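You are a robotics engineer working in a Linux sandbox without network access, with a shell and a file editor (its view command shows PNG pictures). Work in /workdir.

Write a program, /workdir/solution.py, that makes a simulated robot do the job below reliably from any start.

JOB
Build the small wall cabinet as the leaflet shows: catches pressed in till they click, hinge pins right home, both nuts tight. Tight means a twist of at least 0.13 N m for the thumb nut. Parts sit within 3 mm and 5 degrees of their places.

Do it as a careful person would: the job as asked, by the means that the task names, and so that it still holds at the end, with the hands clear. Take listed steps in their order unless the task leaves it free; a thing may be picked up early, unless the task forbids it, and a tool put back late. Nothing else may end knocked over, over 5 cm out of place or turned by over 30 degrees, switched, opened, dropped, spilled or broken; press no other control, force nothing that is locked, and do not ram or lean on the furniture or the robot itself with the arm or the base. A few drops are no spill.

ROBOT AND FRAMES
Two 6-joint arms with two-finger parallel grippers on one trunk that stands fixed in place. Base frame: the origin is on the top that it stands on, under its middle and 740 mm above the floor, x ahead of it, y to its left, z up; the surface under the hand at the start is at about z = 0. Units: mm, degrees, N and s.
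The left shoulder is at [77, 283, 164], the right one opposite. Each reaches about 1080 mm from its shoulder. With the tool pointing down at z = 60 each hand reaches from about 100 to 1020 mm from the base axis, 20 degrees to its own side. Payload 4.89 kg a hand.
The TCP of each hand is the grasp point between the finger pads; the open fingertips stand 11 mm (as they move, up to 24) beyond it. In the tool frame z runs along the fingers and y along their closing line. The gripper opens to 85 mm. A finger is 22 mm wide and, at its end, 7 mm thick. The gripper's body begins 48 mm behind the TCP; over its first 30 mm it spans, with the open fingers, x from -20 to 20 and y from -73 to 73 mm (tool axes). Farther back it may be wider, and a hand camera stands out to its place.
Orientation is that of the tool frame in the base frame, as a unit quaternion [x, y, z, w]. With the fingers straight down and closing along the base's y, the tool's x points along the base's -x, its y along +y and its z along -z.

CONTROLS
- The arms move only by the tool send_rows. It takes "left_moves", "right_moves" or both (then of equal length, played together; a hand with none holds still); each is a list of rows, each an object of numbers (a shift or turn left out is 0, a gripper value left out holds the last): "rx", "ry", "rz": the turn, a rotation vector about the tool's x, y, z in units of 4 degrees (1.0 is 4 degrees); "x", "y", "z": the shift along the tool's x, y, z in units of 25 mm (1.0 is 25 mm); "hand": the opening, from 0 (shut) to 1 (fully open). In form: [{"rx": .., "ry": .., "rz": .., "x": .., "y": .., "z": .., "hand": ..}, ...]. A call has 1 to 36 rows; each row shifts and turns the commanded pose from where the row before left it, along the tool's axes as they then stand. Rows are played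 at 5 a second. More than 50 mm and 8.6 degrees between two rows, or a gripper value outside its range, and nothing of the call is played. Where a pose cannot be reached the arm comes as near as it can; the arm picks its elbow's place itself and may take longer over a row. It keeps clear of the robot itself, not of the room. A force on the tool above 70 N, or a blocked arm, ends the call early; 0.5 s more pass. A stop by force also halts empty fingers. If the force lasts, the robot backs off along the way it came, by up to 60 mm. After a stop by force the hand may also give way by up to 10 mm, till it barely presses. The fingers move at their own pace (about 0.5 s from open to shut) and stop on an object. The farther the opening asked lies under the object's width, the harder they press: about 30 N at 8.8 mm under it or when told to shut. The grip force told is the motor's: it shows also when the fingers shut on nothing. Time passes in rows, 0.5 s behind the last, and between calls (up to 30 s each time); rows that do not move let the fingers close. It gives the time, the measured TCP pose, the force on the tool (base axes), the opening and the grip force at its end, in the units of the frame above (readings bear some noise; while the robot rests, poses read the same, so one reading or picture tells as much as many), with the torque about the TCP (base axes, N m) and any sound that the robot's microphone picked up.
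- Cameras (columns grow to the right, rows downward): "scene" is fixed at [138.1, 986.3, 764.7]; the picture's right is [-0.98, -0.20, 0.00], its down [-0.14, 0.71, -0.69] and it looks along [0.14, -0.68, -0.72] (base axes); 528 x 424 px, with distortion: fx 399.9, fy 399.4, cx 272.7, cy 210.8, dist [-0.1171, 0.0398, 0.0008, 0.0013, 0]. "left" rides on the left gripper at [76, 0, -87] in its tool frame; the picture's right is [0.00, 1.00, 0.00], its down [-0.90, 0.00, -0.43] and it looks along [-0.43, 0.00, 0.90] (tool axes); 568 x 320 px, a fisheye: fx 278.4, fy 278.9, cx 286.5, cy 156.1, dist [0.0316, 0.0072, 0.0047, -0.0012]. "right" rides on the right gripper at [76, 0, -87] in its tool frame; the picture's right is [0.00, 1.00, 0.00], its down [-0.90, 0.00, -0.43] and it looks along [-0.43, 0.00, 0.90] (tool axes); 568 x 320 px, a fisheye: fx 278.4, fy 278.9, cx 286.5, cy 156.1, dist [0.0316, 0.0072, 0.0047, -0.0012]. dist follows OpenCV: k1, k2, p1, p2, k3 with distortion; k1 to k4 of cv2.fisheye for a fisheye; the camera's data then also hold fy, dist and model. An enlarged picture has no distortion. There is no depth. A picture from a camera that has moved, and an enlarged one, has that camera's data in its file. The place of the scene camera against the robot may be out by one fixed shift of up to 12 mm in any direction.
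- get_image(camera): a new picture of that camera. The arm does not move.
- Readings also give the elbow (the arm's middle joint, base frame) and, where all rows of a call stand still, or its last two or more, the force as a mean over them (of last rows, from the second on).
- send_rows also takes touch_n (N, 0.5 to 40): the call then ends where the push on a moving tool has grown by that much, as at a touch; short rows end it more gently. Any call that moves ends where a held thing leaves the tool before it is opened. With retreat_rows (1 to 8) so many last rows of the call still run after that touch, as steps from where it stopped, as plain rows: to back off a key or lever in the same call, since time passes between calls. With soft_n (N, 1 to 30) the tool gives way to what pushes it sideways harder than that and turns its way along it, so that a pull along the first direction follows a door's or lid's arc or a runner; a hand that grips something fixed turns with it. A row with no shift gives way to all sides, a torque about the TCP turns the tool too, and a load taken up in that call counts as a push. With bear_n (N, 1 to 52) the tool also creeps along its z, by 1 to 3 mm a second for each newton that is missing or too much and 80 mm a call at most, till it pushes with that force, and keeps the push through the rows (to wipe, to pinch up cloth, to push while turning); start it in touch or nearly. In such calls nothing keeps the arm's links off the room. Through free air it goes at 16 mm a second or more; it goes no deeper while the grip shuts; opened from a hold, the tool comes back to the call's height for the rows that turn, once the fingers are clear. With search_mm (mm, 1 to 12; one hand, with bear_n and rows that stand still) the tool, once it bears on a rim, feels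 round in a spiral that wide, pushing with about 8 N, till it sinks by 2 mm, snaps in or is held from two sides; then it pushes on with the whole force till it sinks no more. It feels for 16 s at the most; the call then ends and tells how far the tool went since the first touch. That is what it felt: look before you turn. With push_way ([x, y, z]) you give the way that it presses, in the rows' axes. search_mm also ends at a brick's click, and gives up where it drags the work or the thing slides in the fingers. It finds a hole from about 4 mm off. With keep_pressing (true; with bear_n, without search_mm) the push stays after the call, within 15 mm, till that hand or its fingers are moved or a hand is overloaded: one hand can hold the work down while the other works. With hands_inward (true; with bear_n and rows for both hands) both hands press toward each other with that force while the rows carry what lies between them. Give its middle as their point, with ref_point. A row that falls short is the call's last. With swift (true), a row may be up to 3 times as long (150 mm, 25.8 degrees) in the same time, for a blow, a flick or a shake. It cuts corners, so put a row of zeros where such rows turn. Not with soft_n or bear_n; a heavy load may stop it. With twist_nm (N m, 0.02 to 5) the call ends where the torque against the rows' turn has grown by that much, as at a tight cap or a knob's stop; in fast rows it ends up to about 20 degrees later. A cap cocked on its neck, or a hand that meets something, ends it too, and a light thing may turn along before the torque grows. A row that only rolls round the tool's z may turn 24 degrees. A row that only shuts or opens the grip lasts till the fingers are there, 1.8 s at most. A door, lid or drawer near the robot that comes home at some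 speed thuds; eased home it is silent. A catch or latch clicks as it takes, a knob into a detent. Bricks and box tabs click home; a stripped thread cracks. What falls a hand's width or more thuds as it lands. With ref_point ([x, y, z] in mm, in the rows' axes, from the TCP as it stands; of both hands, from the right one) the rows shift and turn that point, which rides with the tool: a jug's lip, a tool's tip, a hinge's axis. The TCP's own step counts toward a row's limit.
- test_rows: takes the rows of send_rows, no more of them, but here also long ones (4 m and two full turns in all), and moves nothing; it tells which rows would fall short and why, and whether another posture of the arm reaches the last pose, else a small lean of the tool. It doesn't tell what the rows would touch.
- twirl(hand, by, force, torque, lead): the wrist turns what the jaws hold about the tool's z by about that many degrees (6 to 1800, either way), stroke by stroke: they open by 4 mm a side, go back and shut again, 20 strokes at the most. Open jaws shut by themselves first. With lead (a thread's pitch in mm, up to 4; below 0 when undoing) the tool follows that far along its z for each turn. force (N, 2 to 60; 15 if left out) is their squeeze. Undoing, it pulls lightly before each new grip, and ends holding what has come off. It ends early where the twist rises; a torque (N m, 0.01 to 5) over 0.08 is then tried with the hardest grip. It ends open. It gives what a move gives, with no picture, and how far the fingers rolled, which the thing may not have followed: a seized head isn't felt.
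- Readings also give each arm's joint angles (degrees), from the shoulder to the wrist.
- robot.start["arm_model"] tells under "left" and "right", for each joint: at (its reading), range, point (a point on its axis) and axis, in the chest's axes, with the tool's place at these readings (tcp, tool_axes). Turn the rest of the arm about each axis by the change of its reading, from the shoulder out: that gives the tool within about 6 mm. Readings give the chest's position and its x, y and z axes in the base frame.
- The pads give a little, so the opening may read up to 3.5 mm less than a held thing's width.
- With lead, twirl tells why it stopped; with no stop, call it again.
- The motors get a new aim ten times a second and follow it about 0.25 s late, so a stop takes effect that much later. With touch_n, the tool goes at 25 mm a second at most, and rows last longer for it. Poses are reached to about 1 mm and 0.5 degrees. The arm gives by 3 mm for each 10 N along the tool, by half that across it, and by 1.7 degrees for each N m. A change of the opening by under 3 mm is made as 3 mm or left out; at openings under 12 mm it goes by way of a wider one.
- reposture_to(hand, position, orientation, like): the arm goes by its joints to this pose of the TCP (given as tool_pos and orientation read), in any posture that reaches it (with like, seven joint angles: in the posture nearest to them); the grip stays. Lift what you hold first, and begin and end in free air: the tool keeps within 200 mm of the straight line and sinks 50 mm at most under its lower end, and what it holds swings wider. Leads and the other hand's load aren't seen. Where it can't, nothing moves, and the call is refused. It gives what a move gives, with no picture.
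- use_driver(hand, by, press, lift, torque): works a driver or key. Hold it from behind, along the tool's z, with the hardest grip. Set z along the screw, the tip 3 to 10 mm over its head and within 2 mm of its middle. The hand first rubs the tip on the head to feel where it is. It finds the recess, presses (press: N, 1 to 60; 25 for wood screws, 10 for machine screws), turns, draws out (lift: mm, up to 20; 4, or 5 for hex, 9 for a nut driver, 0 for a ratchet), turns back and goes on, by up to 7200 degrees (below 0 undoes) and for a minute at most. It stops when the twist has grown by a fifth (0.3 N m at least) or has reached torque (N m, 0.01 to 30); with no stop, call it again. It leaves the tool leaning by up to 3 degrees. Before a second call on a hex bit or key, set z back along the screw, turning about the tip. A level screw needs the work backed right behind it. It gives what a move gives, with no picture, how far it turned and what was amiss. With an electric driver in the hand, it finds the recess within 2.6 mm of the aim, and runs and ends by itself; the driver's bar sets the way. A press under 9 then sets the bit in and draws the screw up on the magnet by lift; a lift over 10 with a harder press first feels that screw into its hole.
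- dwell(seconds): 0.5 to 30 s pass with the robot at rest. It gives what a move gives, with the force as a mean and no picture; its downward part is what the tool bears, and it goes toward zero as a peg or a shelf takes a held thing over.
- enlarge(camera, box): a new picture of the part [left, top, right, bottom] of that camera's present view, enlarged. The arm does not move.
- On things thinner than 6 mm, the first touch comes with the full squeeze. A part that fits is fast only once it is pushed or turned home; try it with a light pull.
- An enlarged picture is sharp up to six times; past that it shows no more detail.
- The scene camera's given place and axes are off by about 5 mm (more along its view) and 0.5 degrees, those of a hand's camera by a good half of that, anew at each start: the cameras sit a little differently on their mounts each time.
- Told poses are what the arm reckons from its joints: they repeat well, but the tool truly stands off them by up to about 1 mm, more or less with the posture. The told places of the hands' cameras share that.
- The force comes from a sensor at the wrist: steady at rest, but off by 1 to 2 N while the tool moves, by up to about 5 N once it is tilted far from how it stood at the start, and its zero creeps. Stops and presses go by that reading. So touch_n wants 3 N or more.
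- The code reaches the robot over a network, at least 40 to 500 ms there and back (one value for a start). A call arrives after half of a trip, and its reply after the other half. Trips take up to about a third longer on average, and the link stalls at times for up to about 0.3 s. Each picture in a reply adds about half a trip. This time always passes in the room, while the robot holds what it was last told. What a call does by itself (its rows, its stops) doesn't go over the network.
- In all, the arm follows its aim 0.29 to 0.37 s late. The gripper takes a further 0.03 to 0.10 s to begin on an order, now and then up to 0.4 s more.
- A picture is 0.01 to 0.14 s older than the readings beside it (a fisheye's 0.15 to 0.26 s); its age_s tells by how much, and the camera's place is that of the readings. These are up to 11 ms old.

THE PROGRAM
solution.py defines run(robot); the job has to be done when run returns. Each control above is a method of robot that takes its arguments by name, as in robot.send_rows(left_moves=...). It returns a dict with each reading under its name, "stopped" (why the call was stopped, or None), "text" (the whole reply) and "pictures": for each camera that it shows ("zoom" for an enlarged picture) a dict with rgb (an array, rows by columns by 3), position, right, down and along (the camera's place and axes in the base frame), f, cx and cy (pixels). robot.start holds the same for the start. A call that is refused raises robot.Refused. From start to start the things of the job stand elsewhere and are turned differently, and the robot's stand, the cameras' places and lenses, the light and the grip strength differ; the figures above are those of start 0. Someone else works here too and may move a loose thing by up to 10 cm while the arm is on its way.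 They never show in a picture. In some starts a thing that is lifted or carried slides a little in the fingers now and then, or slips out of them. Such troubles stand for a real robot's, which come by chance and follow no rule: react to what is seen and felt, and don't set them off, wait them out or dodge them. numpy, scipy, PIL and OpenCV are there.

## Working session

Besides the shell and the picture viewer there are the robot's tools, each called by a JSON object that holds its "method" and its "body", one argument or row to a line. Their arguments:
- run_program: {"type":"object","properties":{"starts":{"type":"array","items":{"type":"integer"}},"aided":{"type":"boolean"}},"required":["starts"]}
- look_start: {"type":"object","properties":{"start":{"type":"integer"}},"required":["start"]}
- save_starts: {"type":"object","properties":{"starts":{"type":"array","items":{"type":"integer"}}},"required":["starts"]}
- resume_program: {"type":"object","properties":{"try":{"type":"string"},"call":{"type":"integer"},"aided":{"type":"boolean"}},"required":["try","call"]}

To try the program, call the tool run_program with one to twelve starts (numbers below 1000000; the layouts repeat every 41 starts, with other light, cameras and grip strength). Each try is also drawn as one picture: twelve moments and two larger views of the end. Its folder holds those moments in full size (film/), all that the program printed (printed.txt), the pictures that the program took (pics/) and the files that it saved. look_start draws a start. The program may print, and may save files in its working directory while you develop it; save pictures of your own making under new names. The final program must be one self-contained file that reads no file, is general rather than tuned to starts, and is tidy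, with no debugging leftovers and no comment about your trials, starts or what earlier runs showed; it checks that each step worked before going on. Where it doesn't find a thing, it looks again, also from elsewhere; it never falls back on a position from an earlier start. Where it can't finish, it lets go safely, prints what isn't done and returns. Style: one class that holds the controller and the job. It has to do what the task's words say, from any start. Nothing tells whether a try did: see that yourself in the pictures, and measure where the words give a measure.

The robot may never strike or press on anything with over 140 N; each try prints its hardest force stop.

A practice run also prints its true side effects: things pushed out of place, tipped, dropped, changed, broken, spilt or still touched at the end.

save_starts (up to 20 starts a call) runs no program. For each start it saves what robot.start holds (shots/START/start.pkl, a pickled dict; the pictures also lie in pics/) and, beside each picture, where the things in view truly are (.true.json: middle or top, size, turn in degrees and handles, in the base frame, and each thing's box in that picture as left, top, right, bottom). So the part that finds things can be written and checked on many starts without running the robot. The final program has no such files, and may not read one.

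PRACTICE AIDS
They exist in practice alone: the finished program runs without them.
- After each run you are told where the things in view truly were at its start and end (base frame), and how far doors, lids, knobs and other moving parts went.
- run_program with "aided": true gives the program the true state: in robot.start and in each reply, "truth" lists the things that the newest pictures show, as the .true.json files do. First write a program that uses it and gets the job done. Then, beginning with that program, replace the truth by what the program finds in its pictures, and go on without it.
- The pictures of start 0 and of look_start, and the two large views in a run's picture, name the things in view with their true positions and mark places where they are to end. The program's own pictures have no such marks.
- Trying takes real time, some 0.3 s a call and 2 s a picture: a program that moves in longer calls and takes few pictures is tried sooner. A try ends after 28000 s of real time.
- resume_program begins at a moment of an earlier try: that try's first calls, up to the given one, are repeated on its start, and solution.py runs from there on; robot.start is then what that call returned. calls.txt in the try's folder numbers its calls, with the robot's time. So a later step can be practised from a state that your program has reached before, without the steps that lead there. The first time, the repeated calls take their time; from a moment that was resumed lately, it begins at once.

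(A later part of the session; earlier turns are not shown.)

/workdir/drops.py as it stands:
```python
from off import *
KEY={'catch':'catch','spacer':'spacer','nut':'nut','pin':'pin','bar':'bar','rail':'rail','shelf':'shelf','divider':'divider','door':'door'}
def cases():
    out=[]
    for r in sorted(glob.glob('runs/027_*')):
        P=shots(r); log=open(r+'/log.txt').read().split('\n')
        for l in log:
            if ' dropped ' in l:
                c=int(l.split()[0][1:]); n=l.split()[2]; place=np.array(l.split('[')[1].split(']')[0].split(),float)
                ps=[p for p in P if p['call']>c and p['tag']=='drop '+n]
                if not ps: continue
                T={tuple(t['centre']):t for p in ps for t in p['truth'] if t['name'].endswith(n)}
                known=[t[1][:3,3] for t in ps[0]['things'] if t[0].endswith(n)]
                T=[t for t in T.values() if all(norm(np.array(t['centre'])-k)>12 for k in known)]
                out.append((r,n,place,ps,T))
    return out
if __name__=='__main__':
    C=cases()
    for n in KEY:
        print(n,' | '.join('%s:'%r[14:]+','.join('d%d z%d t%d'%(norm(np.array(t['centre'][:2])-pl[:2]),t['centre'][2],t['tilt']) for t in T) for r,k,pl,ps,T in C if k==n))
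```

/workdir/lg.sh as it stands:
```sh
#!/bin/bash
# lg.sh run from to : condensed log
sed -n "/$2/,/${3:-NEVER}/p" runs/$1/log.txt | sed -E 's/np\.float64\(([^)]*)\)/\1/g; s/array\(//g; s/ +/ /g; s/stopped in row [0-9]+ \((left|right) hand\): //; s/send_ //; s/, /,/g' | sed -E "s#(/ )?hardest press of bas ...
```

{"method": "run_program", "body": {
  "starts": [210,219,234,207,216,227],
  "aided": true
}}

```text
start 210: the program ran to its end; ended at 674 s after 267 calls; force stops 0; side effects: none; picture: runs/032_start210/film.png
truly, at the start (base frame, mm): small cabinet middle [362.0, 91.0, 46.0], turned 4.0 degrees; slotted shelf middle [315.0, -105.0, 42.0], turned 0.0 degrees; slotted shelf middle [315.0, -140.0, 42.0], turned 0.0 degrees; long divider middle [315.0, -70.0, 35.0], turned 0.0 degrees; guard rail middle [315.0, -175.0, 22.0], turned -90.0 degrees; guard rail middle [315.0, -210.0, 22.0], turned -90.0 degrees; guard rail middle [315.0, -245.0, 22.0], turned -90.0 degrees; small cabinet door middle [415.0, 540.0, 51.0], turned 172.0 degrees; hinge pin middle [165.0, 333.0, 24.0], turned 15.0 degrees; hinge pin middle [165.0, 11.0, 24.0], turned 165.0 degrees; pull bar middle [273.0, -329.0, 4.0], turned -167.0 degrees; magnet catch middle [60.0, 222.0, 7.0], turned 75.0 degrees; thumb nut middle [316.0, 320.0, 9.0], turned 3.0 degrees; magnet catch middle [118.0, 189.0, 7.0], turned 76.0 degrees; thumb nut middle [116.0, 43.0, 9.0], turned 36.0 degrees; leaflet middle [634.0, 160.0, 133.0], turned -90.0 degrees
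truly, at the end (base frame, mm): small cabinet middle [369.0, -16.0, 46.0], turned -15.0 degrees; slotted shelf middle [326.0, 3.0, 42.0], turned -105.0 degrees; slotted shelf middle [332.0, -140.0, 42.0], turned -4.0 degrees; long divider middle [278.0, -154.0, 35.0], turned -7.0 degrees; guard rail middle [266.0, -258.0, 22.0], turned -97.0 degrees; guard rail middle [262.0, -293.0, 22.0], turned -97.0 degrees; guard rail middle [258.0, -328.0, 22.0], turned -97.0 degrees; small cabinet door middle [415.0, 540.0, 51.0], turned 172.0 degrees; hinge pin middle [164.0, 333.0, 24.0], turned 0.0 degrees; hinge pin middle [165.0, 12.0, 24.0], turned -180.0 degrees; spacer middle [51.0, 69.0, 10.0], turned 162.0 degrees; pull bar middle [235.0, -388.0, 4.0], turned 173.0 degrees; magnet catch middle [60.0, 222.0, 7.0], turned 75.0 degrees; thumb nut middle [316.0, 320.0, 9.0], turned 3.0 degrees; magnet catch middle [118.0, 189.0, 7.0], turned 76.0 degrees; thumb nut middle [116.0, 43.0, 9.0], turned 36.0 degrees
shelf 2: the hand met something*5; shelf 2: no way to put the shelf down; Not done: shelf 2, divider, rail 1, rail 2, rail 3, door, hinge pin 1,

start 219: the program ran to its end; ended at 995 s after 384 calls; force stops 0; side effects: none; picture: runs/032_start219/film.png
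truly, at the start (base frame, mm): small cabinet middle [357.0, 109.0, 46.0], turned 179.0 degrees; slotted shelf middle [238.0, -121.0, 42.0], turned -2.0 degrees; slotted shelf middle [237.0, -156.0, 42.0], turned -2.0 degrees; long divider middle [239.0, -86.0, 35.0], turned -2.0 degrees; guard rail middle [236.0, -191.0, 22.0], turned -92.0 degrees; guard rail middle [234.0, -226.0, 22.0], turned -92.0 degrees; guard rail middle [233.0, -261.0, 22.0], turned -92.0 degrees; small cabinet door middle [366.0, 533.0, 51.0], turned 177.0 degrees; hinge pin middle [165.0, 333.0, 24.0], turned 15.0 degrees; spacer middle [292.0, 343.0, 10.0], turned -178.0 degrees; hinge pin middle [165.0, 11.0, 24.0], turned 165.0 degrees; spacer middle [43.0, 97.0, 10.0], turned 132.0 degrees; pull bar middle [259.0, -328.0, 4.0], turned -178.0 degrees; magnet catch middle [165.0, 190.0, 12.0], turned -90.0 degrees; thumb nut middle [112.0, 148.0, 9.0], turned 71.0 degrees; magnet catch middle [68.0, 193.0, 7.0], turned 59.0 degrees
truly, at the end (base frame, mm): small cabinet middle [355.0, 261.0, 46.0], turned 166.0 degrees; slotted shelf middle [398.0, 244.0, 42.0], turned 76.0 degrees; slotted shelf middle [235.0, -212.0, 29.0], turned -2.0 degrees; long divider middle [133.0, -81.0, 34.0], turned 176.0 degrees; guard rail middle [236.0, -191.0, 22.0], turned -92.0 degrees; guard rail middle [235.0, -226.0, 22.0], turned -92.0 degrees; guard rail middle [233.0, -261.0, 22.0], turned -92.0 degrees; small cabinet door middle [366.0, 533.0, 51.0], turned 177.0 degrees; hinge pin middle [163.0, 332.0, 24.0], turned -1.0 degrees; spacer middle [304.0, 387.0, 10.0], turned -171.0 degrees; hinge pin middle [159.0, 11.0, 24.0], turned 0.0 degrees; spacer middle [43.0, 97.0, 10.0], turned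 132.0 degrees; pull bar middle [259.0, -328.0, 4.0], turned -178.0 degrees; magnet catch middle [161.0, 190.0, 12.0], turned -91.0 degrees; thumb nut middle [112.0, 148.0, 9.0], turned 71.0 degrees; magnet catch middle [68.0, 193.0, 7.0], turned 59.0 degrees
shelf 2: the shelf slipped out of the fingers; shelf 2: the shelf was not where it had been seen; shelf 2: the shelf did not go in*2; shelf 2: the hand met something*2; Not done: shelf 2, divider, rail 1, rail 2, rail 3, door, hinge pin 1,

start 234: the program ran to its end; ended at 546 s after 209 calls; force stops 0; side effects: none; picture: runs/032_start234/film.png
truly, at the start (base frame, mm): small cabinet middle [355.0, 0.0, 46.0], turned 1.0 degrees; slotted shelf middle [326.0, -200.0, 42.0], turned 3.0 degrees; slotted shelf middle [328.0, -235.0, 42.0], turned 3.0 degrees; long divider middle [324.0, -165.0, 35.0], turned 3.0 degrees; guard rail middle [330.0, -270.0, 22.0], turned -87.0 degrees; guard rail middle [331.0, -305.0, 22.0], turned -87.0 degrees; guard rail middle [333.0, -340.0, 22.0], turned -87.0 degrees; small cabinet door middle [446.0, 449.0, 51.0], turned 169.0 degrees; hinge pin middle [165.0, 233.0, 24.0], turned 15.0 degrees; hinge pin middle [165.0, -88.0, 24.0], turned 165.0 degrees; spacer middle [195.0, -213.0, 10.0], turned 100.0 degrees; pull bar middle [335.0, -375.0, 22.0], turned 3.0 degrees; magnet catch middle [107.0, 136.0, 7.0], turned -27.0 degrees; thumb nut middle [374.0, 209.0, 9.0], turned 70.0 degrees; magnet catch middle [81.0, -9.0, 7.0], turned 136.0 degrees; thumb nut middle [113.0, -157.0, 9.0], turned -62.0 degrees
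truly, at the end (base frame, mm): small cabinet middle [334.0, 12.0, 46.0], turned 0.0 degrees; slotted shelf middle [325.0, -181.0, 48.0], turned 3.0 degrees; slotted shelf middle [328.0, -235.0, 42.0], turned 3.0 degrees; long divider middle [324.0, -164.0, 35.0], turned 3.0 degrees; guard rail middle [330.0, -271.0, 22.0], turned -87.0 degrees; guard rail middle [332.0, -305.0, 22.0], turned -87.0 degrees; guard rail middle [333.0, -340.0, 22.0], turned -87.0 degrees; small cabinet door middle [446.0, 449.0, 51.0], turned 169.0 degrees; hinge pin middle [165.0, 232.0, 24.0], turned 0.0 degrees; hinge pin middle [164.0, -88.0, 24.0], turned 180.0 degrees; spacer middle [195.0, -213.0, 10.0], turned 100.0 degrees; pull bar middle [335.0, -375.0, 22.0], turned 3.0 degrees; magnet catch middle [107.0, 136.0, 7.0], turned -27.0 degrees; thumb nut middle [374.0, 209.0, 9.0], turned 70.0 degrees; magnet catch middle [81.0, -9.0, 7.0], turned 136.0 degrees; thumb nut middle [113.0, -157.0, 9.0], turned -62.0 degrees
shelf 1: the hand met something*6; Not done: shelf 1, shelf 2, divider, rail 1, rail 2, rail 3, door, hin

start 207: the program ran to its end; ended at 297 s after 136 calls; force stops 0; side effects: none; picture: runs/032_start207/film.png
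truly, at the start (base frame, mm): small cabinet middle [411.0, 345.0, 46.0], turned -90.0 degrees; slotted shelf middle [417.0, 78.0, 42.0], turned 9.0 degrees; slotted shelf middle [422.0, 43.0, 42.0], turned 9.0 degrees; long divider middle [412.0, 113.0, 35.0], turned 9.0 degrees; guard rail middle [428.0, 8.0, 22.0], turned -81.0 degrees; guard rail middle [433.0, -26.0, 22.0], turned -81.0 degrees; guard rail middle [438.0, -61.0, 22.0], turned -81.0 degrees; small cabinet door middle [307.0, 731.0, 51.0], turned -174.0 degrees; hinge pin middle [215.0, 533.0, 24.0], turned 15.0 degrees; spacer middle [362.0, 535.0, 10.0], turned 68.0 degrees; hinge pin middle [215.0, 211.0, 24.0], turned 165.0 degrees; spacer middle [324.0, 565.0, 10.0], turned -141.0 degrees; pull bar middle [187.0, 29.0, 4.0], turned 94.0 degrees; magnet catch middle [215.0, 390.0, 12.0], turned -90.0 degrees; thumb nut middle [156.0, 490.0, 9.0], turned 170.0 degrees; magnet catch middle [263.0, 408.0, 7.0], turned -102.0 degrees
truly, at the end (base frame, mm): small cabinet middle [410.0, 345.0, 46.0], turned -90.0 degrees; slotted shelf middle [417.0, 78.0, 42.0], turned 9.0 degrees; slotted shelf middle [414.0, 42.0, 42.0], turned 8.0 degrees; long divider middle [412.0, 112.0, 35.0], turned 9.0 degrees; guard rail middle [428.0, 8.0, 22.0], turned -81.0 degrees; guard rail middle [433.0, -27.0, 22.0], turned -81.0 degrees; guard rail middle [438.0, -61.0, 22.0], turned -81.0 degrees; small cabinet door middle [307.0, 731.0, 51.0], turned -174.0 degrees; hinge pin middle [215.0, 533.0, 24.0], turned 15.0 degrees; spacer middle [362.0, 535.0, 10.0], turned 68.0 degrees; hinge pin middle [215.0, 211.0, 24.0], turned 165.0 degrees; spacer middle [324.0, 565.0, 10.0], turned -141.0 degrees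; pull bar middle [187.0, 29.0, 4.0], turned 94.0 degrees; magnet catch middle [215.0, 390.0, 12.0], turned -90.0 degrees; thumb nut middle [156.0, 490.0, 9.0], turned 170.0 degrees; magnet catch middle [263.0, 408.0, 7.0], turned -102.0 degrees
shelf 1: the shelf slipped out of the fingers; shelf 1: the shelf did not go in; shelf 1: no way to the cabinet with the shelf*4; Not done: shelf 1, shelf 2, divider, rail 1, rail 2, rail 3, door, hin

start 216: the program ran to its end; ended at 716 s after 320 calls; force stops 0; side effects: none; picture: runs/032_start216/film.png
truly, at the start (base frame, mm): small cabinet middle [414.0, 231.0, 46.0], turned -91.0 degrees; slotted shelf middle [420.0, -18.0, 42.0], turned 5.0 degrees; slotted shelf middle [423.0, -53.0, 42.0], turned 5.0 degrees; long divider middle [416.0, 17.0, 35.0], turned 5.0 degrees; guard rail middle [426.0, -88.0, 22.0], turned -85.0 degrees; guard rail middle [429.0, -123.0, 22.0], turned -85.0 degrees; guard rail middle [432.0, -158.0, 22.0], turned -85.0 degrees; small cabinet door middle [416.0, 650.0, 51.0], turned 167.0 degrees; hinge pin middle [216.0, 434.0, 24.0], turned 17.0 degrees; spacer middle [79.0, 251.0, 10.0], turned 159.0 degrees; hinge pin middle [223.0, 113.0, 24.0], turned 166.0 degrees; spacer middle [94.0, 94.0, 10.0], turned -148.0 degrees; pull bar middle [472.0, -220.0, 9.0], turned 160.0 degrees; magnet catch middle [130.0, 280.0, 7.0], turned -145.0 degrees; thumb nut middle [191.0, 539.0, 9.0], turned 148.0 degrees; magnet catch middle [129.0, 227.0, 7.0], turned -35.0 degrees
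truly, at the end (base frame, mm): small cabinet middle [420.0, 229.0, 46.0], turned -92.0 degrees; slotted shelf middle [428.0, 274.0, 42.0], turned -2.0 degrees; slotted shelf middle [426.0, 183.0, 42.0], turned -2.0 degrees; long divider middle [427.0, 229.0, 35.0], turned 88.0 degrees; guard rail middle [426.0, -88.0, 22.0], turned -85.0 degrees; guard rail middle [429.0, -123.0, 22.0], turned -85.0 degrees; guard rail middle [432.0, -158.0, 22.0], turned -85.0 degrees; small cabinet door middle [420.0, 229.0, 106.0], turned -92.0 degrees; hinge pin middle [306.0, 97.0, 85.0], turned -180.0 degrees; spacer middle [79.0, 251.0, 10.0], turned 159.0 degrees; hinge pin middle [314.0, 367.0, 85.0], turned -8.0 degrees; spacer middle [94.0, 94.0, 10.0], turned -148.0 degrees; pull bar middle [472.0, -220.0, 9.0], turned 160.0 degrees; magnet catch middle [130.0, 280.0, 7.0], turned -145.0 degrees; thumb nut middle [191.0, 539.0, 9.0], turned 148.0 degrees; magnet catch middle [129.0, 227.0, 7.0], turned -35.0 degrees
shelf 1: the shelf did not go in

start 227: the program ran to its end; ended at 936 s after 379 calls; force stops 0; side effects: none; picture: runs/032_start227/film.png
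truly, at the start (base frame, mm): small cabinet middle [397.0, 164.0, 46.0], turned -78.0 degrees; slotted shelf middle [338.0, -109.0, 42.0], turned 3.0 degrees; slotted shelf middle [340.0, -144.0, 42.0], turned 3.0 degrees; long divider middle [336.0, -74.0, 35.0], turned 3.0 degrees; guard rail middle [342.0, -179.0, 22.0], turned -87.0 degrees; guard rail middle [344.0, -214.0, 22.0], turned -87.0 degrees; guard rail middle [346.0, -249.0, 22.0], turned -87.0 degrees; small cabinet door middle [492.0, 546.0, 51.0], turned -172.0 degrees; hinge pin middle [204.0, 365.0, 24.0], turned 17.0 degrees; spacer middle [59.0, 48.0, 10.0], turned -68.0 degrees; hinge pin middle [215.0, 44.0, 24.0], turned 167.0 degrees; spacer middle [146.0, 86.0, 10.0], turned -98.0 degrees; pull bar middle [348.0, -284.0, 22.0], turned 3.0 degrees; magnet catch middle [88.0, 240.0, 7.0], turned 143.0 degrees; thumb nut middle [190.0, 293.0, 19.0], turned -23.0 degrees; magnet catch middle [148.0, 228.0, 7.0], turned 84.0 degrees
truly, at the end (base frame, mm): small cabinet middle [399.0, 159.0, 46.0], turned -77.0 degrees; slotted shelf middle [396.0, 205.0, 42.0], turned 12.0 degrees; slotted shelf middle [416.0, 115.0, 42.0], turned 13.0 degrees; long divider middle [336.0, -79.0, 51.0], turned 3.0 degrees; guard rail middle [342.0, -179.0, 22.0], turned -87.0 degrees; guard rail middle [344.0, -214.0, 22.0], turned -87.0 degrees; guard rail middle [346.0, -249.0, 22.0], turned -87.0 degrees; small cabinet door middle [492.0, 546.0, 51.0], turned -172.0 degrees; hinge pin middle [204.0, 365.0, 24.0], turned 17.0 degrees; spacer middle [59.0, 48.0, 10.0], turned -68.0 degrees; hinge pin middle [215.0, 44.0, 24.0], turned 167.0 degrees; spacer middle [146.0, 86.0, 10.0], turned -98.0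 degrees; pull bar middle [348.0, -284.0, 22.0], turned 3.0 degrees; magnet catch middle [88.0, 240.0, 7.0], turned 143.0 degrees; thumb nut middle [190.0, 293.0, 19.0], turned -23.0 degrees; magnet catch middle [148.0, 228.0, 7.0], turned 84.0 degrees
shelf 2: the shelf did not go in; divider: the hand met something*5; divider: the divider did not go in; Not done: divider, rail 1, rail 2, rail 3, door, hinge pin 1, hinge pi
```

```bash
cd /workdir; for r in 210 234; do echo "--- $r"; W=170 ./lg.sh 032_start$r "== shelf 1" | grep -v "test \|cabinet 0\|true" | head -64; done
```

```text
--- 210
== shelf 1 at call 65,155 s,cpu 175
#67 pick shelf left 888 lean 0 at [-0. 0. 38.]
#68 shelf examine [(0.5,1.0,[ 315.7,-105.1,41.9]),-0.0,0.0)]
#73 grip 5.9 [0.1 0.2 0.6] [-0.03 0.17 0.08]
#78 INJECT (-2.5,0)
#82 rim [-0.3 2. 3.5] 0.09 [ -0.63 0.63 -77.85]
#84 rim [0. 1.9 1.9] 0.12 [ -0.69 0.23 -75.45]
#86 rim [ 0.3 -0.2 0.1] 0.05 [ -0.59 0.33 -74.15]
 #87 212s l touch_n=5 [301.6,91.2,80.1] F [0.4,-0.3,1.0] T [0.04,0.02,0.04] w 5.9 | touch; 
#87 short 0.25 [-0.92 0.69 -0.25]
== shelf 2 at call 91,219 s,cpu 177
#93 pick shelf left 888 lean 0 at [-0. 0. 38.]
#94 shelf examine [(2.2,1.0,[ 315.7,-140.1,41.8]),-0.0,0.0)]
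#99 grip 5.9 [-0.2 -0.3 0.7] [-0.47 -0.03 -0. ]
#104 INJECT (1.5,1.2)
#108 rim [ 0.2 -1.5 1.9] 0.07 [ -0.41 0.24 -76.94]
 #109 254s l touch_n=5 [392.0,99.2,154.6] F [-0.2,-0.1,-0.4] T [0.01,-0.05,0.0] w 5.9 | touch; 
#109 short 74.84 [ -0.4 0.24 -74.84]
 #112 264s l touch_n=5 [392.2,98.8,151.0] F [-0.3,0.7,-0.4] T [-0.11,-0.06,0.01] w 5.9 | touch; 
#112 short 71.24 [ -0.8 0.41 -71.24]
 #115 274s l touch_n=5 [391.6,98.7,143.5] F [0.3,-0.3,-1.0] T [0.03,0.02,0.0] w 5.9 | touch; 
#115 short 63.74 [ -0.83 -0.2 -63.74]
 #118 284s l touch_n=5 [391.4,98.4,134.7] F [0.0,0.1,-1.1] T [-0.03,0.0,0.01] w 5.9 | touch; 
#118 short 54.94 [ -1.08 -0.42 -54.94]
 #121 294s l touch_n=5 [392.2,98.4,129.5] F [0.1,-0.6,-1.2] T [0.07,0.0,0.01] w 5.9 | touch; 
#121 short 49.74 [ -1.11 0.38 -49.74]
 #125 303s l touch_n=8 [314.8,-141.2,107.6] F [-0.1,0.5,-0.6] T [0.1,-0.01,0.06] w 5.9 | touch; 
#126 SETBACK shelf 2 the hand met something
#133 rim [ 0. -0.2 0.2] 0.04 [ -0.37 -0.12 -76.01]
 #134 321s l touch_n=5 [393.4,114.0,126.5] F [0.0,-0.8,-1.1] T [0.1,0.0,0.01] w 5.9 | touch; 
#134 short 46.62 [ -0.13 -0.3 -46.62]
 #137 331s l touch_n=5 [393.3,114.0,124.4] F [0.3,-0.5,0.7] T [-0.06,0.01,0.03] w 5.9 | touch; 
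#137 short 44.52 [ -0.14 -0.2 -44.52]
 #140 341s l touch_n=5 [393.4,114.3,124.2] F [-0.2,-0.3,-0.9] T [0.05,-0.05,0.0] w 5.9 | touch; 
#140 short 44.32 [ -0.42 -0.34 -44.31]
 #143 351s l touch_n=5 [393.4,113.9,119.5] F [0.1,-0.1,-0.7] T [0.01,-0.01,0.01] w 5.9 | touch; 
#143 short 39.62 [ -0.01 -0.29 -39.62]
 #146 361s l touch_n=5 [393.5,114.3,116.6] F [-0.3,-0.2,0.9] T [0.06,-0.07,0.02] w 5.9 | touch; 
#146 short 36.72 [ -0.38 -0.44 -36.71]
 #150 369s l touch_n=8 [314.3,-141.5,111.0] F [-0.7,-0.4,0.0] T [0.08,-0.09,0.04] w 5.9 | touch; 
#151 SETBACK shelf 2 the hand met something
#158 rim [ 0. -0.5 -0.1] 0.06 [ 0.21 -0.05 -76.12]
 #159 387s l touch_n=5 [391.8,111.4,127.3] F [0.0,-0.8,-0.6] T [0.1,-0.03,0.03] w 5.9 | touch; 
#159 short 47.82 [ 0.2 0.14 -47.82]
 #162 397s l touch_n=5 [391.8,110.9,123.6] F [-0.2,-0.6,-0.8] T [0.06,-0.05,0.02] w 5.9 | touch; 
#162 short 44.12 [ -0.28 0.08 -44.12]
 #165 407s l touch_n=5 [392.0,110.1,115.7] F [0.5,-1.2,0.7] T [0.03,-0.07,0.04] w 5.9 | touch; 
#165 short 36.22 [ -1.07 0.19 -36.21]
 #168 417s l touch_n=5 [392.4,109.8,115.9] F [0.5,-1.2,0.7] T [0.15,-0.02,-0.01] w 5.9 | touch; 
#168 short 36.42 [ -1.41 0.56 -36.41]
 #171 426s l touch_n=5 [392.3,110.7,116.1] F [0.2,-0.5,0.3] T [0.02,-0.05,0.01] w 5.9 | touch; 
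#171 short 36.62 [ -0.5 0.56 -36.62]
#174 SETBACK shelf 2 no way to put the shelf down
#187 rim [-0.9 -0.1 0. ] 0.13 [ 0.22 -0.03 -76.06]
 #188 465s l touch_n=5 [410.4,-41.2,124.5] F [0.1,0.0,-1.5] T [-0.02,-0.01,0.01] w 5.9 | touch; 
#188 short 44.76 [ 0.79 0.67 -44.76]
 #191 475s l touch_n=5 [409.7,-42.0,116.5] F [0.1,-0.4,-0.6] T [0.05,-0.01,0.01] w 5.9 | touch; 
#191 short 36.76 [ -0.16 0.25 -36.75]
 #194 485s l touch_n=5 [409.7,-41.9,115.7] F [0.8,-0.4,-0.6] T [0.05,0.08,0.03] w 5.9 | touch; 
#194 short 35.96 [ -0.06 0.22 -35.96]
 #197 495s l touch_n=5 [409.8,-42.5,113.9] F [-0.2,-0.7,0.4] T [-0.04,0.02,0.09] w 5.9 | touch; 
#197 short 34.16 [ -0.59 0.51 -34.15]
 #200 504s l touch_n=5 [409.8,-42.2,112.4] F [-0.8,-0.2,-1.2] T [0.04,-0.12,0.02] w 5.9 | touch; 
#200 short 32.66 [ -0.3 0.41 -32.65]
--- 234
== shelf 1 at call 65,154 s,cpu 172
#67 pick shelf left 888 lean 0 at [-0. 0. 38.]
#68 shelf examine [(4.8,0.94,[ 325.8,-200.6,42.2]),3.0,0.0)]
#73 grip 6.0 [-0.7 -0.5 0.1] [-0.31 -0.16 0.03]
#78 INJECT (0,5)
#82 rim [-0.6 1.3 5. ] 0.06 [ -0.51 -0.18 -78.17]
#84 rim [-0.8 0.7 6. ] 0.26 [ -1.12 0.3 -76.67]
#86 rim [0. 0.4 2.5] 0.17 [ -0.81 0.01 -75.07]
#88 rim [-0.4 1. 4.1] 0.18 [ -1.19 -0.7 -72.47]
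 #92 228s l touch_n=8 [326.9,-205.1,96.2] F [-0.7,-0.6,0.8] T [0.04,-0.1,0.02] w 6.0 | touch; 
#93 SETBACK shelf 1 the hand met something
#100 rim [0. 0.8 3.3] 0.2 [ -0.04 0.53 -78.32]
#102 rim [ 0.5 -1.6 7.2] 0.05 [ 0.16 0.33 -78.22]
#104 rim [-0.5 1.5 5.9] 0.04 [ -0.04 0.83 -76.62]
#106 rim [-1.5 -0.7 13.8] 0.15 [ 0.66 0.54 -76.52]
 #110 282s l touch_n=8 [326.7,-205.2,95.8] F [-1.0,-0.5,0.5] T [0.08,-0.1,0.0] w 6.0 | touch; 
#111 SETBACK shelf 1 the hand met something
#118 rim [-1.2 0.3 4.4] 0.15 [ -0.16 0.12 -77.65]
#120 rim [-0.8 0.3 6. ] 0.06 [ -0.56 0.01 -77.65]
#122 rim [-0.2 0.4 6.3] 0.11 [ -0.75 -0.19 -76.15]
#124 rim [-1.5 2.5 13.7] 0.1 [ -1.25 -0. -76.05]
 #128 336s l touch_n=8 [326.8,-206.0,98.3] F [-0.8,-0.5,0.9] T [0.05,-0.14,-0.01] w 6.0 | touch; 
#129 SETBACK shelf 1 the hand met something
 #136 352s l touch_n=10 [294.0,11.7,161.4] F [-1.2,-0.4,0.5] T [0.06,-0.13,0.03] w 6.0 | touch; 
#136 rim [-0.4 -0.1 0.9] 0.04 [ -0.02 -0.08 -80.54]
 #137 353s l touch_n=5 [294.0,11.6,161.4] F [-1.1,-0.4,0.8] T [0.04,-0.14,0.03] w 6.0 | touch; 
#137 short 80.54 [ 0.08 -0.08 -80.54]
 #140 363s l touch_n=5 [294.3,12.0,161.2] F [-0.5,-0.3,1.0] T [0.0,-0.13,0.0] w 6.0 | touch; 
#140 short 80.34 [ -0.32 -0.38 -80.34]
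 #143 373s l touch_n=5 [294.9,11.7,161.3] F [-1.0,0.0,0.9] T [0.04,-0.12,0.01] w 6.0 | touch; 
#143 short 80.44 [ -0.02 -0.98 -80.44]
 #146 383s l touch_n=5 [294.5,10.5,160.1] F [-0.6,-1.1,-0.2] T [-0.02,-0.08,0.0] w 6.0 | touch; 
#146 short 79.24 [ 1.19 -0.57 -79.24]
 #149 393s l touch_n=5 [294.9,10.9,159.6] F [-0.9,-0.1,-0.5] T [0.01,-0.11,0.0] w 6.0 | touch; 
#149 short 78.74 [ 0.79 -0.97 -78.74]
 #153 402s l touch_n=8 [326.3,-206.1,98.0] F [-1.1,-0.3,0.9] T [0.02,-0.11,0.03] w 6.0 | touch; 
#154 SETBACK shelf 1 the hand met something
 #161 417s l touch_n=10 [283.7,13.4,166.6] F [-0.5,0.0,0.9] T [-0.14,-0.13,0.05] w 6.0 | touch; 
#161 rim [0.5 0. 1.2] 0.14 [ 0.05 -0.22 -85.42]
#163 rim [0.1 0.9 3.1] 0.11 [ -0.15 0.08 -85.32]
#165 rim [0.1 0.1 2.5] 0.11 [ 0.05 -0.62 -84.42]
#167 rim [0. 1.4 3.3] 0.25 [ 0.06 -0.32 -81.92]
 #171 455s l touch_n=8 [326.8,-206.3,103.5] F [-0.8,0.0,1.3] T [0.0,-0.11,0.03] w 6.0 | touch; 
#172 SETBACK shelf 1 the hand met something
 #179 470s l touch_n=10 [283.9,17.5,166.2] F [-0.5,-0.3,1.3] T [-0.02,-0.13,0.02] w 6.0 | touch; 
#179 rim [ 0.2 -0.4 2.2] 0.06 [ -0.11 0.33 -85.2 ]
 #180 471s l touch_n=5 [284.0,17.5,166.2] F [-0.6,-0.1,1.2] T [0.0,-0.12,0.0] w 6.0 | touch; 
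#180 short 85.2 [ -0.11 0.43 -85.2 ]
 #183 481s l touch_n=5 [284.1,16.7,166.2] F [-0.6,0.0,1.0] T [0.01,-0.15,0.0] w 6.0 | touch; 
#183 short 85.2 [ -0.91 0.54 -85.2 ]
 #186 491s l touch_n=5 [284.0,17.6,166.0] F [-0.8,0.3,0.7] T [-0.03,-0.12,0.01] w 6.0 | touch; 
#186 short 85.0 [ -0.01 0.43 -85. ]
 #189 501s l touch_n=5 [284.4,17.0,166.2] F [-0.6,0.5,1.6] T [-0.01,-0.09,0.03] w 6.0 | touch; 
#189 short 85.2 [ -0.61 0.83 -85.2 ]
 #192 511s l touch_n=5 [284.3,16.7,165.2] F [-0.6,0.4,-0.4] T [-0.06,-0.1,0.01] w 6.0 | touch; 
#192 short 84.2 [ -0.9 0.74 -84.2 ]
 #196 519s l touch_n=8 [326.1,-206.5,106.3] F [-0.8,0.5,1.3] T [-0.16,-0.15,-0.03] w 6.0 | touch; 
#197 SETBACK shelf 1 the hand met something
== clearing the left hand at call 198,522 s,cpu 182
 #201 526s l touch_n=8 [326.3,-205.6,106.3] F [-0.6,0.1,1.2] T [-0.11,-0.06,0.0] w 6.0 | touch; 
 #203 532s l touch_n=4 [326.4,-205.8,106.3] F [-0.7,0.6,1.3] T [-0.12,-0.1,0.01] w 6.0 | touch; 
== clearing the right hand at call 209,546 s,cpu 182
== end 546 s,cpu 182
```

```bash
cd /workdir && for r in 207 216 227; do echo "--- $r"; W=150 ./lg.sh 032_start$r "== shelf 1" "== door" | grep -v "cabinet 0\|true\|grip " | head -52; done
```

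```text
--- 207
== shelf 1 at call 54,118 s,cpu 165
#59 pick shelf left 888 lean 0 at [-0. 0. 38.]
#60 shelf examine [(2.0,1.0,[417.3,78. ,42.2]),8.8,0.0)]
 #68 153s l [416.9,77.7,184.7] F [0.3,-0.1,-0.7] T [0.01,0.03,0.0] w 0.0 | the held thing left the tool; the commanded pose is now the measured one
#68 LOST shelf [416.9 77.7 184.7]
#68 SETBACK shelf 1 the shelf slipped out of the fingers
#70 pick shelf left 888 lean 0 at [-0. 0. 38.]
#71 shelf examine [(0.7,1.0,[422.5,43.2,42. ]),8.8,0.0)]
#85 INJECT (1.5,1.2)
#89 rim [ 0.1 -0.3 0.2] 0.04 [ 0.12 0.29 -76.63]
 #90 190s l touch_n=5 [416.7,390.3,155.9] F [0.3,0.2,-1.7] T [0.15,0.04,0.12] w 5.9 | touch; 
#90 short 75.43 [ -0.08 0.19 -75.43]
 #93 200s l touch_n=5 [416.7,390.3,153.8] F [0.4,0.2,-1.7] T [0.17,0.03,0.1] w 5.9 | touch; 
#93 short 73.33 [ -0.08 0.19 -73.33]
 #96 209s l touch_n=5 [416.8,389.9,152.6] F [0.4,-0.2,-1.3] T [0.16,0.06,0.07] w 5.9 | touch; 
#96 short 72.13 [ -0.19 -0.21 -72.13]
 #99 219s l touch_n=5 [416.8,390.0,149.8] F [0.0,-0.4,-1.4] T [0.06,0.0,0.01] w 5.9 | touch; 
#99 short 69.33 [ -0.19 -0.11 -69.33]
 #102 228s l touch_n=5 [417.2,390.3,147.0] F [-0.1,-1.1,-0.9] T [0.15,-0.01,0.01] w 5.9 | touch; 
#102 short 66.53 [ -0.6 0.19 -66.53]
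 #110 243s l touch_n=3.5 [421.5,42.0,91.2] F [0.5,0.4,-1.0] T [0.16,-0.03,0.08] w 5.9 | touch; 
#110 down 11.2
#112 SETBACK shelf 1 the shelf did not go in
#116 pick shelf right 877 lean 0 at [-0. 0. 38.]
#117 shelf examine [(8.5,1.0,[414.4,41.6,41.8]),8.3,0.0)]
#124 SETBACK shelf 1 no way to the cabinet with the shelf
#124 SETBACK shelf 1 no way to the cabinet with the shelf
#124 SETBACK shelf 1 no way to the cabinet with the shelf
#124 SETBACK shelf 1 no way to the cabinet with the shelf
== clearing the left hand at call 125,276 s,cpu 170
== clearing the right hand at call 126,277 s,cpu 170
 #132 287s r touch_n=3.5 [413.9,41.8,79.8] F [0.7,0.4,0.5] T [0.01,0.04,0.02] w 5.9 | touch; 
#132 down 0.1
== end 297 s,cpu 171
--- 216
== shelf 1 at call 54,114 s,cpu 173
#59 pick shelf left 888 lean 0 at [-0. 0. 38.]
#60 shelf examine [(2.7,0.94,[420.6,-17.6,42.2]),5.1,0.0)]
#70 INJECT (-2.5,0)
#74 rim [-1.9 0.2 2.7] 0.09 [ -0.07 0.36 -77.29]
#76 rim [ 0. 0.6 -0.3] 0.08 [ 0.02 -0.15 -75.99]
 #77 169s l touch_n=5 [424.8,278.4,156.0] F [0.5,0.3,0.0] T [-0.05,0.06,-0.02] w 5.9 | touch; 
#77 short 75.09 [ -0.37 0.56 -75.09]
 #80 179s l touch_n=5 [423.9,278.0,152.9] F [0.1,0.8,-0.5] T [-0.03,0.01,-0.06] w 5.9 | touch; 
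#80 short 71.99 [ 0.52 0.14 -71.99]
 #83 188s l touch_n=5 [424.7,278.5,149.8] F [-0.5,1.2,-0.5] T [-0.13,-0.1,-0.05] w 5.9 | touch; 
#83 short 68.89 [ -0.27 0.66 -68.89]
 #86 198s l touch_n=5 [424.7,278.4,148.3] F [0.0,0.9,-0.6] T [-0.05,-0.02,-0.04] w 5.9 | touch; 
#86 short 67.39 [ -0.27 0.56 -67.39]
 #89 207s l touch_n=5 [425.1,278.8,147.3] F [0.0,0.5,-0.2] T [-0.07,-0.02,-0.02] w 5.9 | touch; 
#89 short 66.39 [ -0.66 0.97 -66.39]
 #96 220s l touch_n=3.5 [423.4,-17.4,88.3] F [0.4,0.2,-0.5] T [-0.05,0.06,0.0] w 5.9 | touch; 
#96 down 7.8
#98 SETBACK shelf 1 the shelf did not go in
#102 pick shelf right 888 lean 0 at [-0. 0. 38.]
#103 shelf examine [(6.4,1.0,[426.9,-17.2,41.7]),5.2,0.0)]
#121 rim [ 0.2 -0.1 0.3] 0.04 [ -0.58 -0.08 -76.15]
 #122 276s r touch_n=5 [428.7,277.7,79.3] F [-0.4,-0.4,0.7] T [0.04,-0.07,0.0] w 5.9 | touch; 
#122 short 0.75 [-0.22 0.22 -0.75]
== shelf 2 at call 126,282 s,cpu 179
#128 pick shelf right 888 lean 0 at [-0. 0. 38.]
#129 shelf examine [(4.2,0.97,[423.2,-52.9,41.7]),5.1,0.0)]
#139 INJECT (1.5,1.2)
#143 rim [0.1 1.2 1.4] 0.13 [ -0.84 0.43 -76.52]
#145 rim [2. 2.3 2. ] 0.14 [ -0.64 0.43 -76.02]
#147 rim [ 0. 0.3 -0.2] 0.02 [ -0.65 0.03 -73.72]
#148 short 0.22 [-0.8 0.14 -0.22]
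== divider at call 153,344 s,cpu 181
#157 slots right [(-0.48,1.0),(-0.37,1.0)]
#171 slots right [(0.04,1.0),(-0.28,1.0)]
#173 pick divider right 888 lean 0 at [-0. 0. 31.]
#174 divider examine [(3.7,1.0,[417.3,17. ,34.8]),5.1,0.0)]
#184 INJECT (1.5,1.2)
#188 rim [-1.3 0.6 1.6] 0.11 [ -0.79 -0.08 -76.74]
#190 rim [0.1 1.7 1.6] 0.14 [ -0.86 0.63 -75.64]
#192 rim [-0.4 0.2 0. ] 0.08 [ -0.46 0.31 -74.14]
 #193 428s r touch_n=5 [425.4,231.4,65.7] F [0.3,0.1,0.5] T [-0.07,-0.01,0.04] w 5.9 | touch; 
#193 short 0.74 [-0.66 0.53 -0.74]
== door at call 196,432 s,cpu 185
--- 227
== shelf 1 at call 53,122 s,cpu 173
#57 pick shelf left 887 lean 0 at [-0. 0. 38.]
#58 shelf examine [(1.7,1.0,[ 338.3,-108.8,41.9]),3.0,0.0)]
#68 INJECT (0,-1.8)
#74 rim [ 0.3 -0.8 1.6] 0.13 [ 0.58 -0.08 -76.52]
#76 rim [ 0.5 -1.6 1.4] 0.02 [ -0.26 -0.46 -75.72]
 #77 185s l touch_n=5 [394.8,211.8,80.1] F [-0.5,-0.1,0.3] T [0.02,-0.11,0.03] w 6.1 | touch; 
#77 short -0.18 [-0.47 -0.44 0.18]
== shelf 2 at call 89,208 s,cpu 175
#91 pick shelf left 888 lean 0 at [-0. 0. 38.]
#92 shelf examine [(2.3,1.0,[ 340.4,-143.4,42. ]),3.0,0.0)]
#102 INJECT (-2.5,0)
#106 rim [-2.5 -0.6 2.6] 0.28 [ 0.49 0.37 -77.17]
#108 rim [-0.9 -1. 0. ] 0.13 [ 0.12 -0.32 -75.57]
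 #109 251s l touch_n=5 [415.4,120.9,155.1] F [0.2,-0.9,-1.8] T [-0.01,-0.03,0.06] w 6.1 | touch; 
#109 short 75.27 [ 0.57 -0.53 -75.27]
 #112 261s l touch_n=5 [416.3,120.8,152.1] F [0.4,-0.5,-1.1] T [-0.02,-0.02,0.03] w 6.1 | touch; 
#112 short 72.27 [ -0.3 -0.81 -72.27]
 #115 271s l touch_n=5 [416.3,120.8,150.8] F [0.1,-0.7,-1.6] T [0.01,-0.02,0.03] w 6.1 | touch; 
#115 short 70.97 [ -0.3 -0.81 -70.97]
 #118 280s l touch_n=5 [415.3,120.9,148.5] F [-0.1,0.5,-1.1] T [-0.11,-0.01,0.01] w 6.1 | touch; 
#118 short 68.67 [ 0.65 -0.51 -68.67]
 #121 290s l touch_n=5 [415.5,121.4,145.9] F [-0.2,-0.6,-1.1] T [0.09,-0.03,0.0] w 6.1 | touch; 
#121 short 66.07 [ 0.35 -0.06 -66.07]
 #130 307s l touch_n=3.5 [342.7,-143.1,90.9] F [-0.6,0.7,-1.3] T [-0.1,-0.1,0.0] w 6.1 | touch; 
#130 down 10.9
#132 SETBACK shelf 2 the shelf did not go in
#136 pick shelf right 888 lean 0 at [-0. 0. 38.]
#137 shelf examine [(9.2,0.99,[ 349.1,-143.1,42.2]),2.9,0.0)]
#153 rim [-0.8 0.7 -1.3] 0.14 [ -0.2 0.16 -76.34]
 #154 360s r touch_n=5 [416.5,122.0,80.5] F [-0.7,0.0,0.1] T [-0.06,-0.07,0.02] w 6.1 | touch; 
#154 short -0.06 [-0.58 0.77 0.06]
== divider at call 161,373 s,cpu 180
#165 slots right [(-0.97,1.0),(-0.21,1.0)]
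#182 slots right [(0.12,1.0),(-0.22,1.0)]
#184 pick divider right 888 lean 0 at [-0. 0. 31.]
#185 divider examine [(1.0,0.99,[337.4,-74.2,35. ]),3.0,0.0)]
#199 INJECT (0,5)
#204 rim [-0.2 0.4 4.2] 0.27 [ 0.15 -0.36 -79.05]
#206 rim [-0.5 -0.8 5.8] 0.25 [ 0.48 -0.49 -78.95]
#208 rim [0.2 0.3 2.4] 0.23 [ 0.28 -0.12 -75.95]
#210 rim [-0.2 -1.6 4.7] 0.32 [ -0.18 0.09 -73.95]
 #214 490s r touch_n=8 [338.3,-78.6,82.4] F [0.9,0.8,-0.2] T [-0.11,0.11,0.01] w 6.1 | touch; 
#215 SETBACK divider the hand met something
#221 slots left [(0.61,1.0),(0.21,1.0)]
#240 slots left [(-0.08,1.0),(0.27,1.0)]
#250 rim [-0.2 -0.9 4.5] 0.3 [ 0.96 0.47 -78.85]
#252 rim [-1. -1.1 5.8] 0.11 [ 0.63 0.09 -78.85]
#254 rim [-0.1 -1. 2.3] 0.41 [ 0.73 0.02 -75.15]
#256 rim [-0.8 -1.2 4.8] 0.35 [ 0.89 0.15 -73.45]
 #260 601s r touch_n=8 [338.3,-79.4,81.6] F [0.9,0.2,-0.4] T [-0.04,0.1,0.0] w 6.1 | touch; 
#261 SETBACK divider the hand met something
```

```bash
cd /workdir && W=330 sed -n '/== shelf 2/,$p' runs/032_start219/log.txt | grep "LOST\|stock\|pick\|examine\|SETBACK" | cut -c1-420 | head -20; python3 drops.py
```

```text
#100 pick shelf left 888 lean 0 at [-0.  0. 38.]
#101 shelf examine [(np.float64(5.5), np.float64(1.0), array([ 237.3, -155.9,   42. ]), np.float64(177.9), np.float64(0.0))]
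#109 LOST shelf [ 237.5 -156.1  184. ]
#109 SETBACK shelf 2 the shelf slipped out of the fingers
#152 stock [('cabinet', 344.0, 103.0, 179), ('leaflet', 538.0, 160.0, -2), ('door', 367.0, 526.0, 177), ('shelf', 279.0, -90.0, 178), ('divider', 494.0, 920.0, 90), ('rail', 232.0, -253.0, 177), ('rail', 228.0, -263.0, 177), ('rail', 278.0, -83.0, 177), ('bar', 259.0, -326.0, 3), ('pin', 165.0, 333.0, -90), ('pin', 165.0, 12.0, 90), ('rack', 388.0, 920.0, 90), ('strip', 165.0, 173.0, -90), ('spacer', 293.0, 343.0, 0)
#154 pick shelf left 888 lean 0 at [-0.  0. 38.]
#155 shelf examine []
#158 shelf examine []
#158 SETBACK shelf 2 the shelf was not where it had been seen
#201 stock [('cabinet', 344.0, 103.0, 179), ('leaflet', 538.0, 160.0, -2), ('door', 366.0, 526.0, 177), ('shelf', 203.0, -84.0, 178), ('divider', 491.0, 920.0, 90), ('rail', 230.0, -264.0, 177), ('rail', 232.0, -252.0, 177), ('bar', 259.0, -327.0, 3), ('pin', 165.0, 334.0, -90), ('pin', 165.0, 11.0, 90), ('rack', 385.0, 920.0, 90), ('strip', 165.0, 173.0, -90), ('spacer', 293.0, 343.0, 0), ('spacer', 43.0, 97.0, 0), 
#203 pick shelf left 888 lean 0 at [-0.  0. 38.]
#204 shelf examine [(np.float64(1.8), np.float64(0.66), array([201.7, -84.6,  42. ]), np.float64(178.0), np.float64(0.0))]
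#250 SETBACK shelf 2 the shelf did not go in
#254 pick shelf right 888 lean 0 at [-0.  0. 38.]
#255 shelf examine [(np.float64(14.6), np.float64(0.46), array([187.1, -85. ,  42. ]), np.float64(176.3), np.float64(0.0))]
#296 SETBACK shelf 2 the shelf did not go in
#300 pick shelf left 813 lean 0 at [-0.  0. 38.]
#301 shelf examine [(np.float64(0.7), np.float64(0.73), array([187.1, -84.4,  42. ]), np.float64(176.0), np.float64(0.0))]
#336 SETBACK shelf 2 the hand met something
#371 SETBACK shelf 2 the hand met something
catch 12:d3 z12 t0 | 16:d4 z12 t0 | 19:d51 z7 t90 | 20:d3 z12 t0 | 21:d5 z7 t90 | 24:d24 z10 t180 | 6:d56 z7 t90 | 7:d3 z7 t90 | 8:d74 z7 t90
spacer 10:d2 z10 t0 | 12:d1 z10 t0 | 16:d55 z10 t0 | 20:d1 z10 t0 | 21:d2 z10 t0 | 24:d1 z10 t0 | 7:d33 z10 t0 | 8:d0 z10 t0
nut 10:d1 z19 t0 | 12: | 16:d48 z9 t0 | 19:d0 z9 t0 | 20: | 21:d0 z9 t0 | 24: | 6: | 7:d48 z19 t0 | 8:d183 z10 t87
pin 10:d29 z24 t90 | 12:d29 z24 t90 | 16:d28 z24 t90 | 19:d29 z24 t90 | 20:d30 z5 t86 | 21:d41 z5 t86 | 24:d223 z5 t86 | 6:d24 z24 t90 | 7:d24 z5 t86 | 8:d29 z24 t90
bar 10:d43 z4 t0 | 12:d50 z20 t7 | 16:d26 z4 t0 | 19:d67 z4 t180 | 20:d53 z26 t0 | 21:d1 z22 t0 | 24:d29 z4 t0 | 6:d32 z4 t0 | 7:d23 z4 t0
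rail 10:d45 z26 t90 | 16:d56 z26 t90 | 19:d1 z22 t90 | 21:d1 z22 t90,d35 z22 t90 | 24:d108 z22 t90 | 6:d1 z22 t90 | 7:d34 z22 t90 | 8:d34 z22 t90
shelf 10:d1 z42 t0 | 12:d1 z42 t0 | 16:d35 z42 t0 | 19:d1 z42 t0 | 6:d36 z44 t36 | 7:d35 z42 t0
divider 20:d30 z14 t64 | 21:d25 z10 t75 | 8:d5 z35 t0
door 10:d108 z51 t0 | 12:d121 z51 t0 | 16:d114 z51 t0 | 19:d106 z51 t0 | 20:d132 z51 t0 | 21:d107 z51 t0 | 24:d131 z51 t0 | 6:d124 z51 t0 | 7:d106 z51 t0 | 8:d105 z51 t0
```

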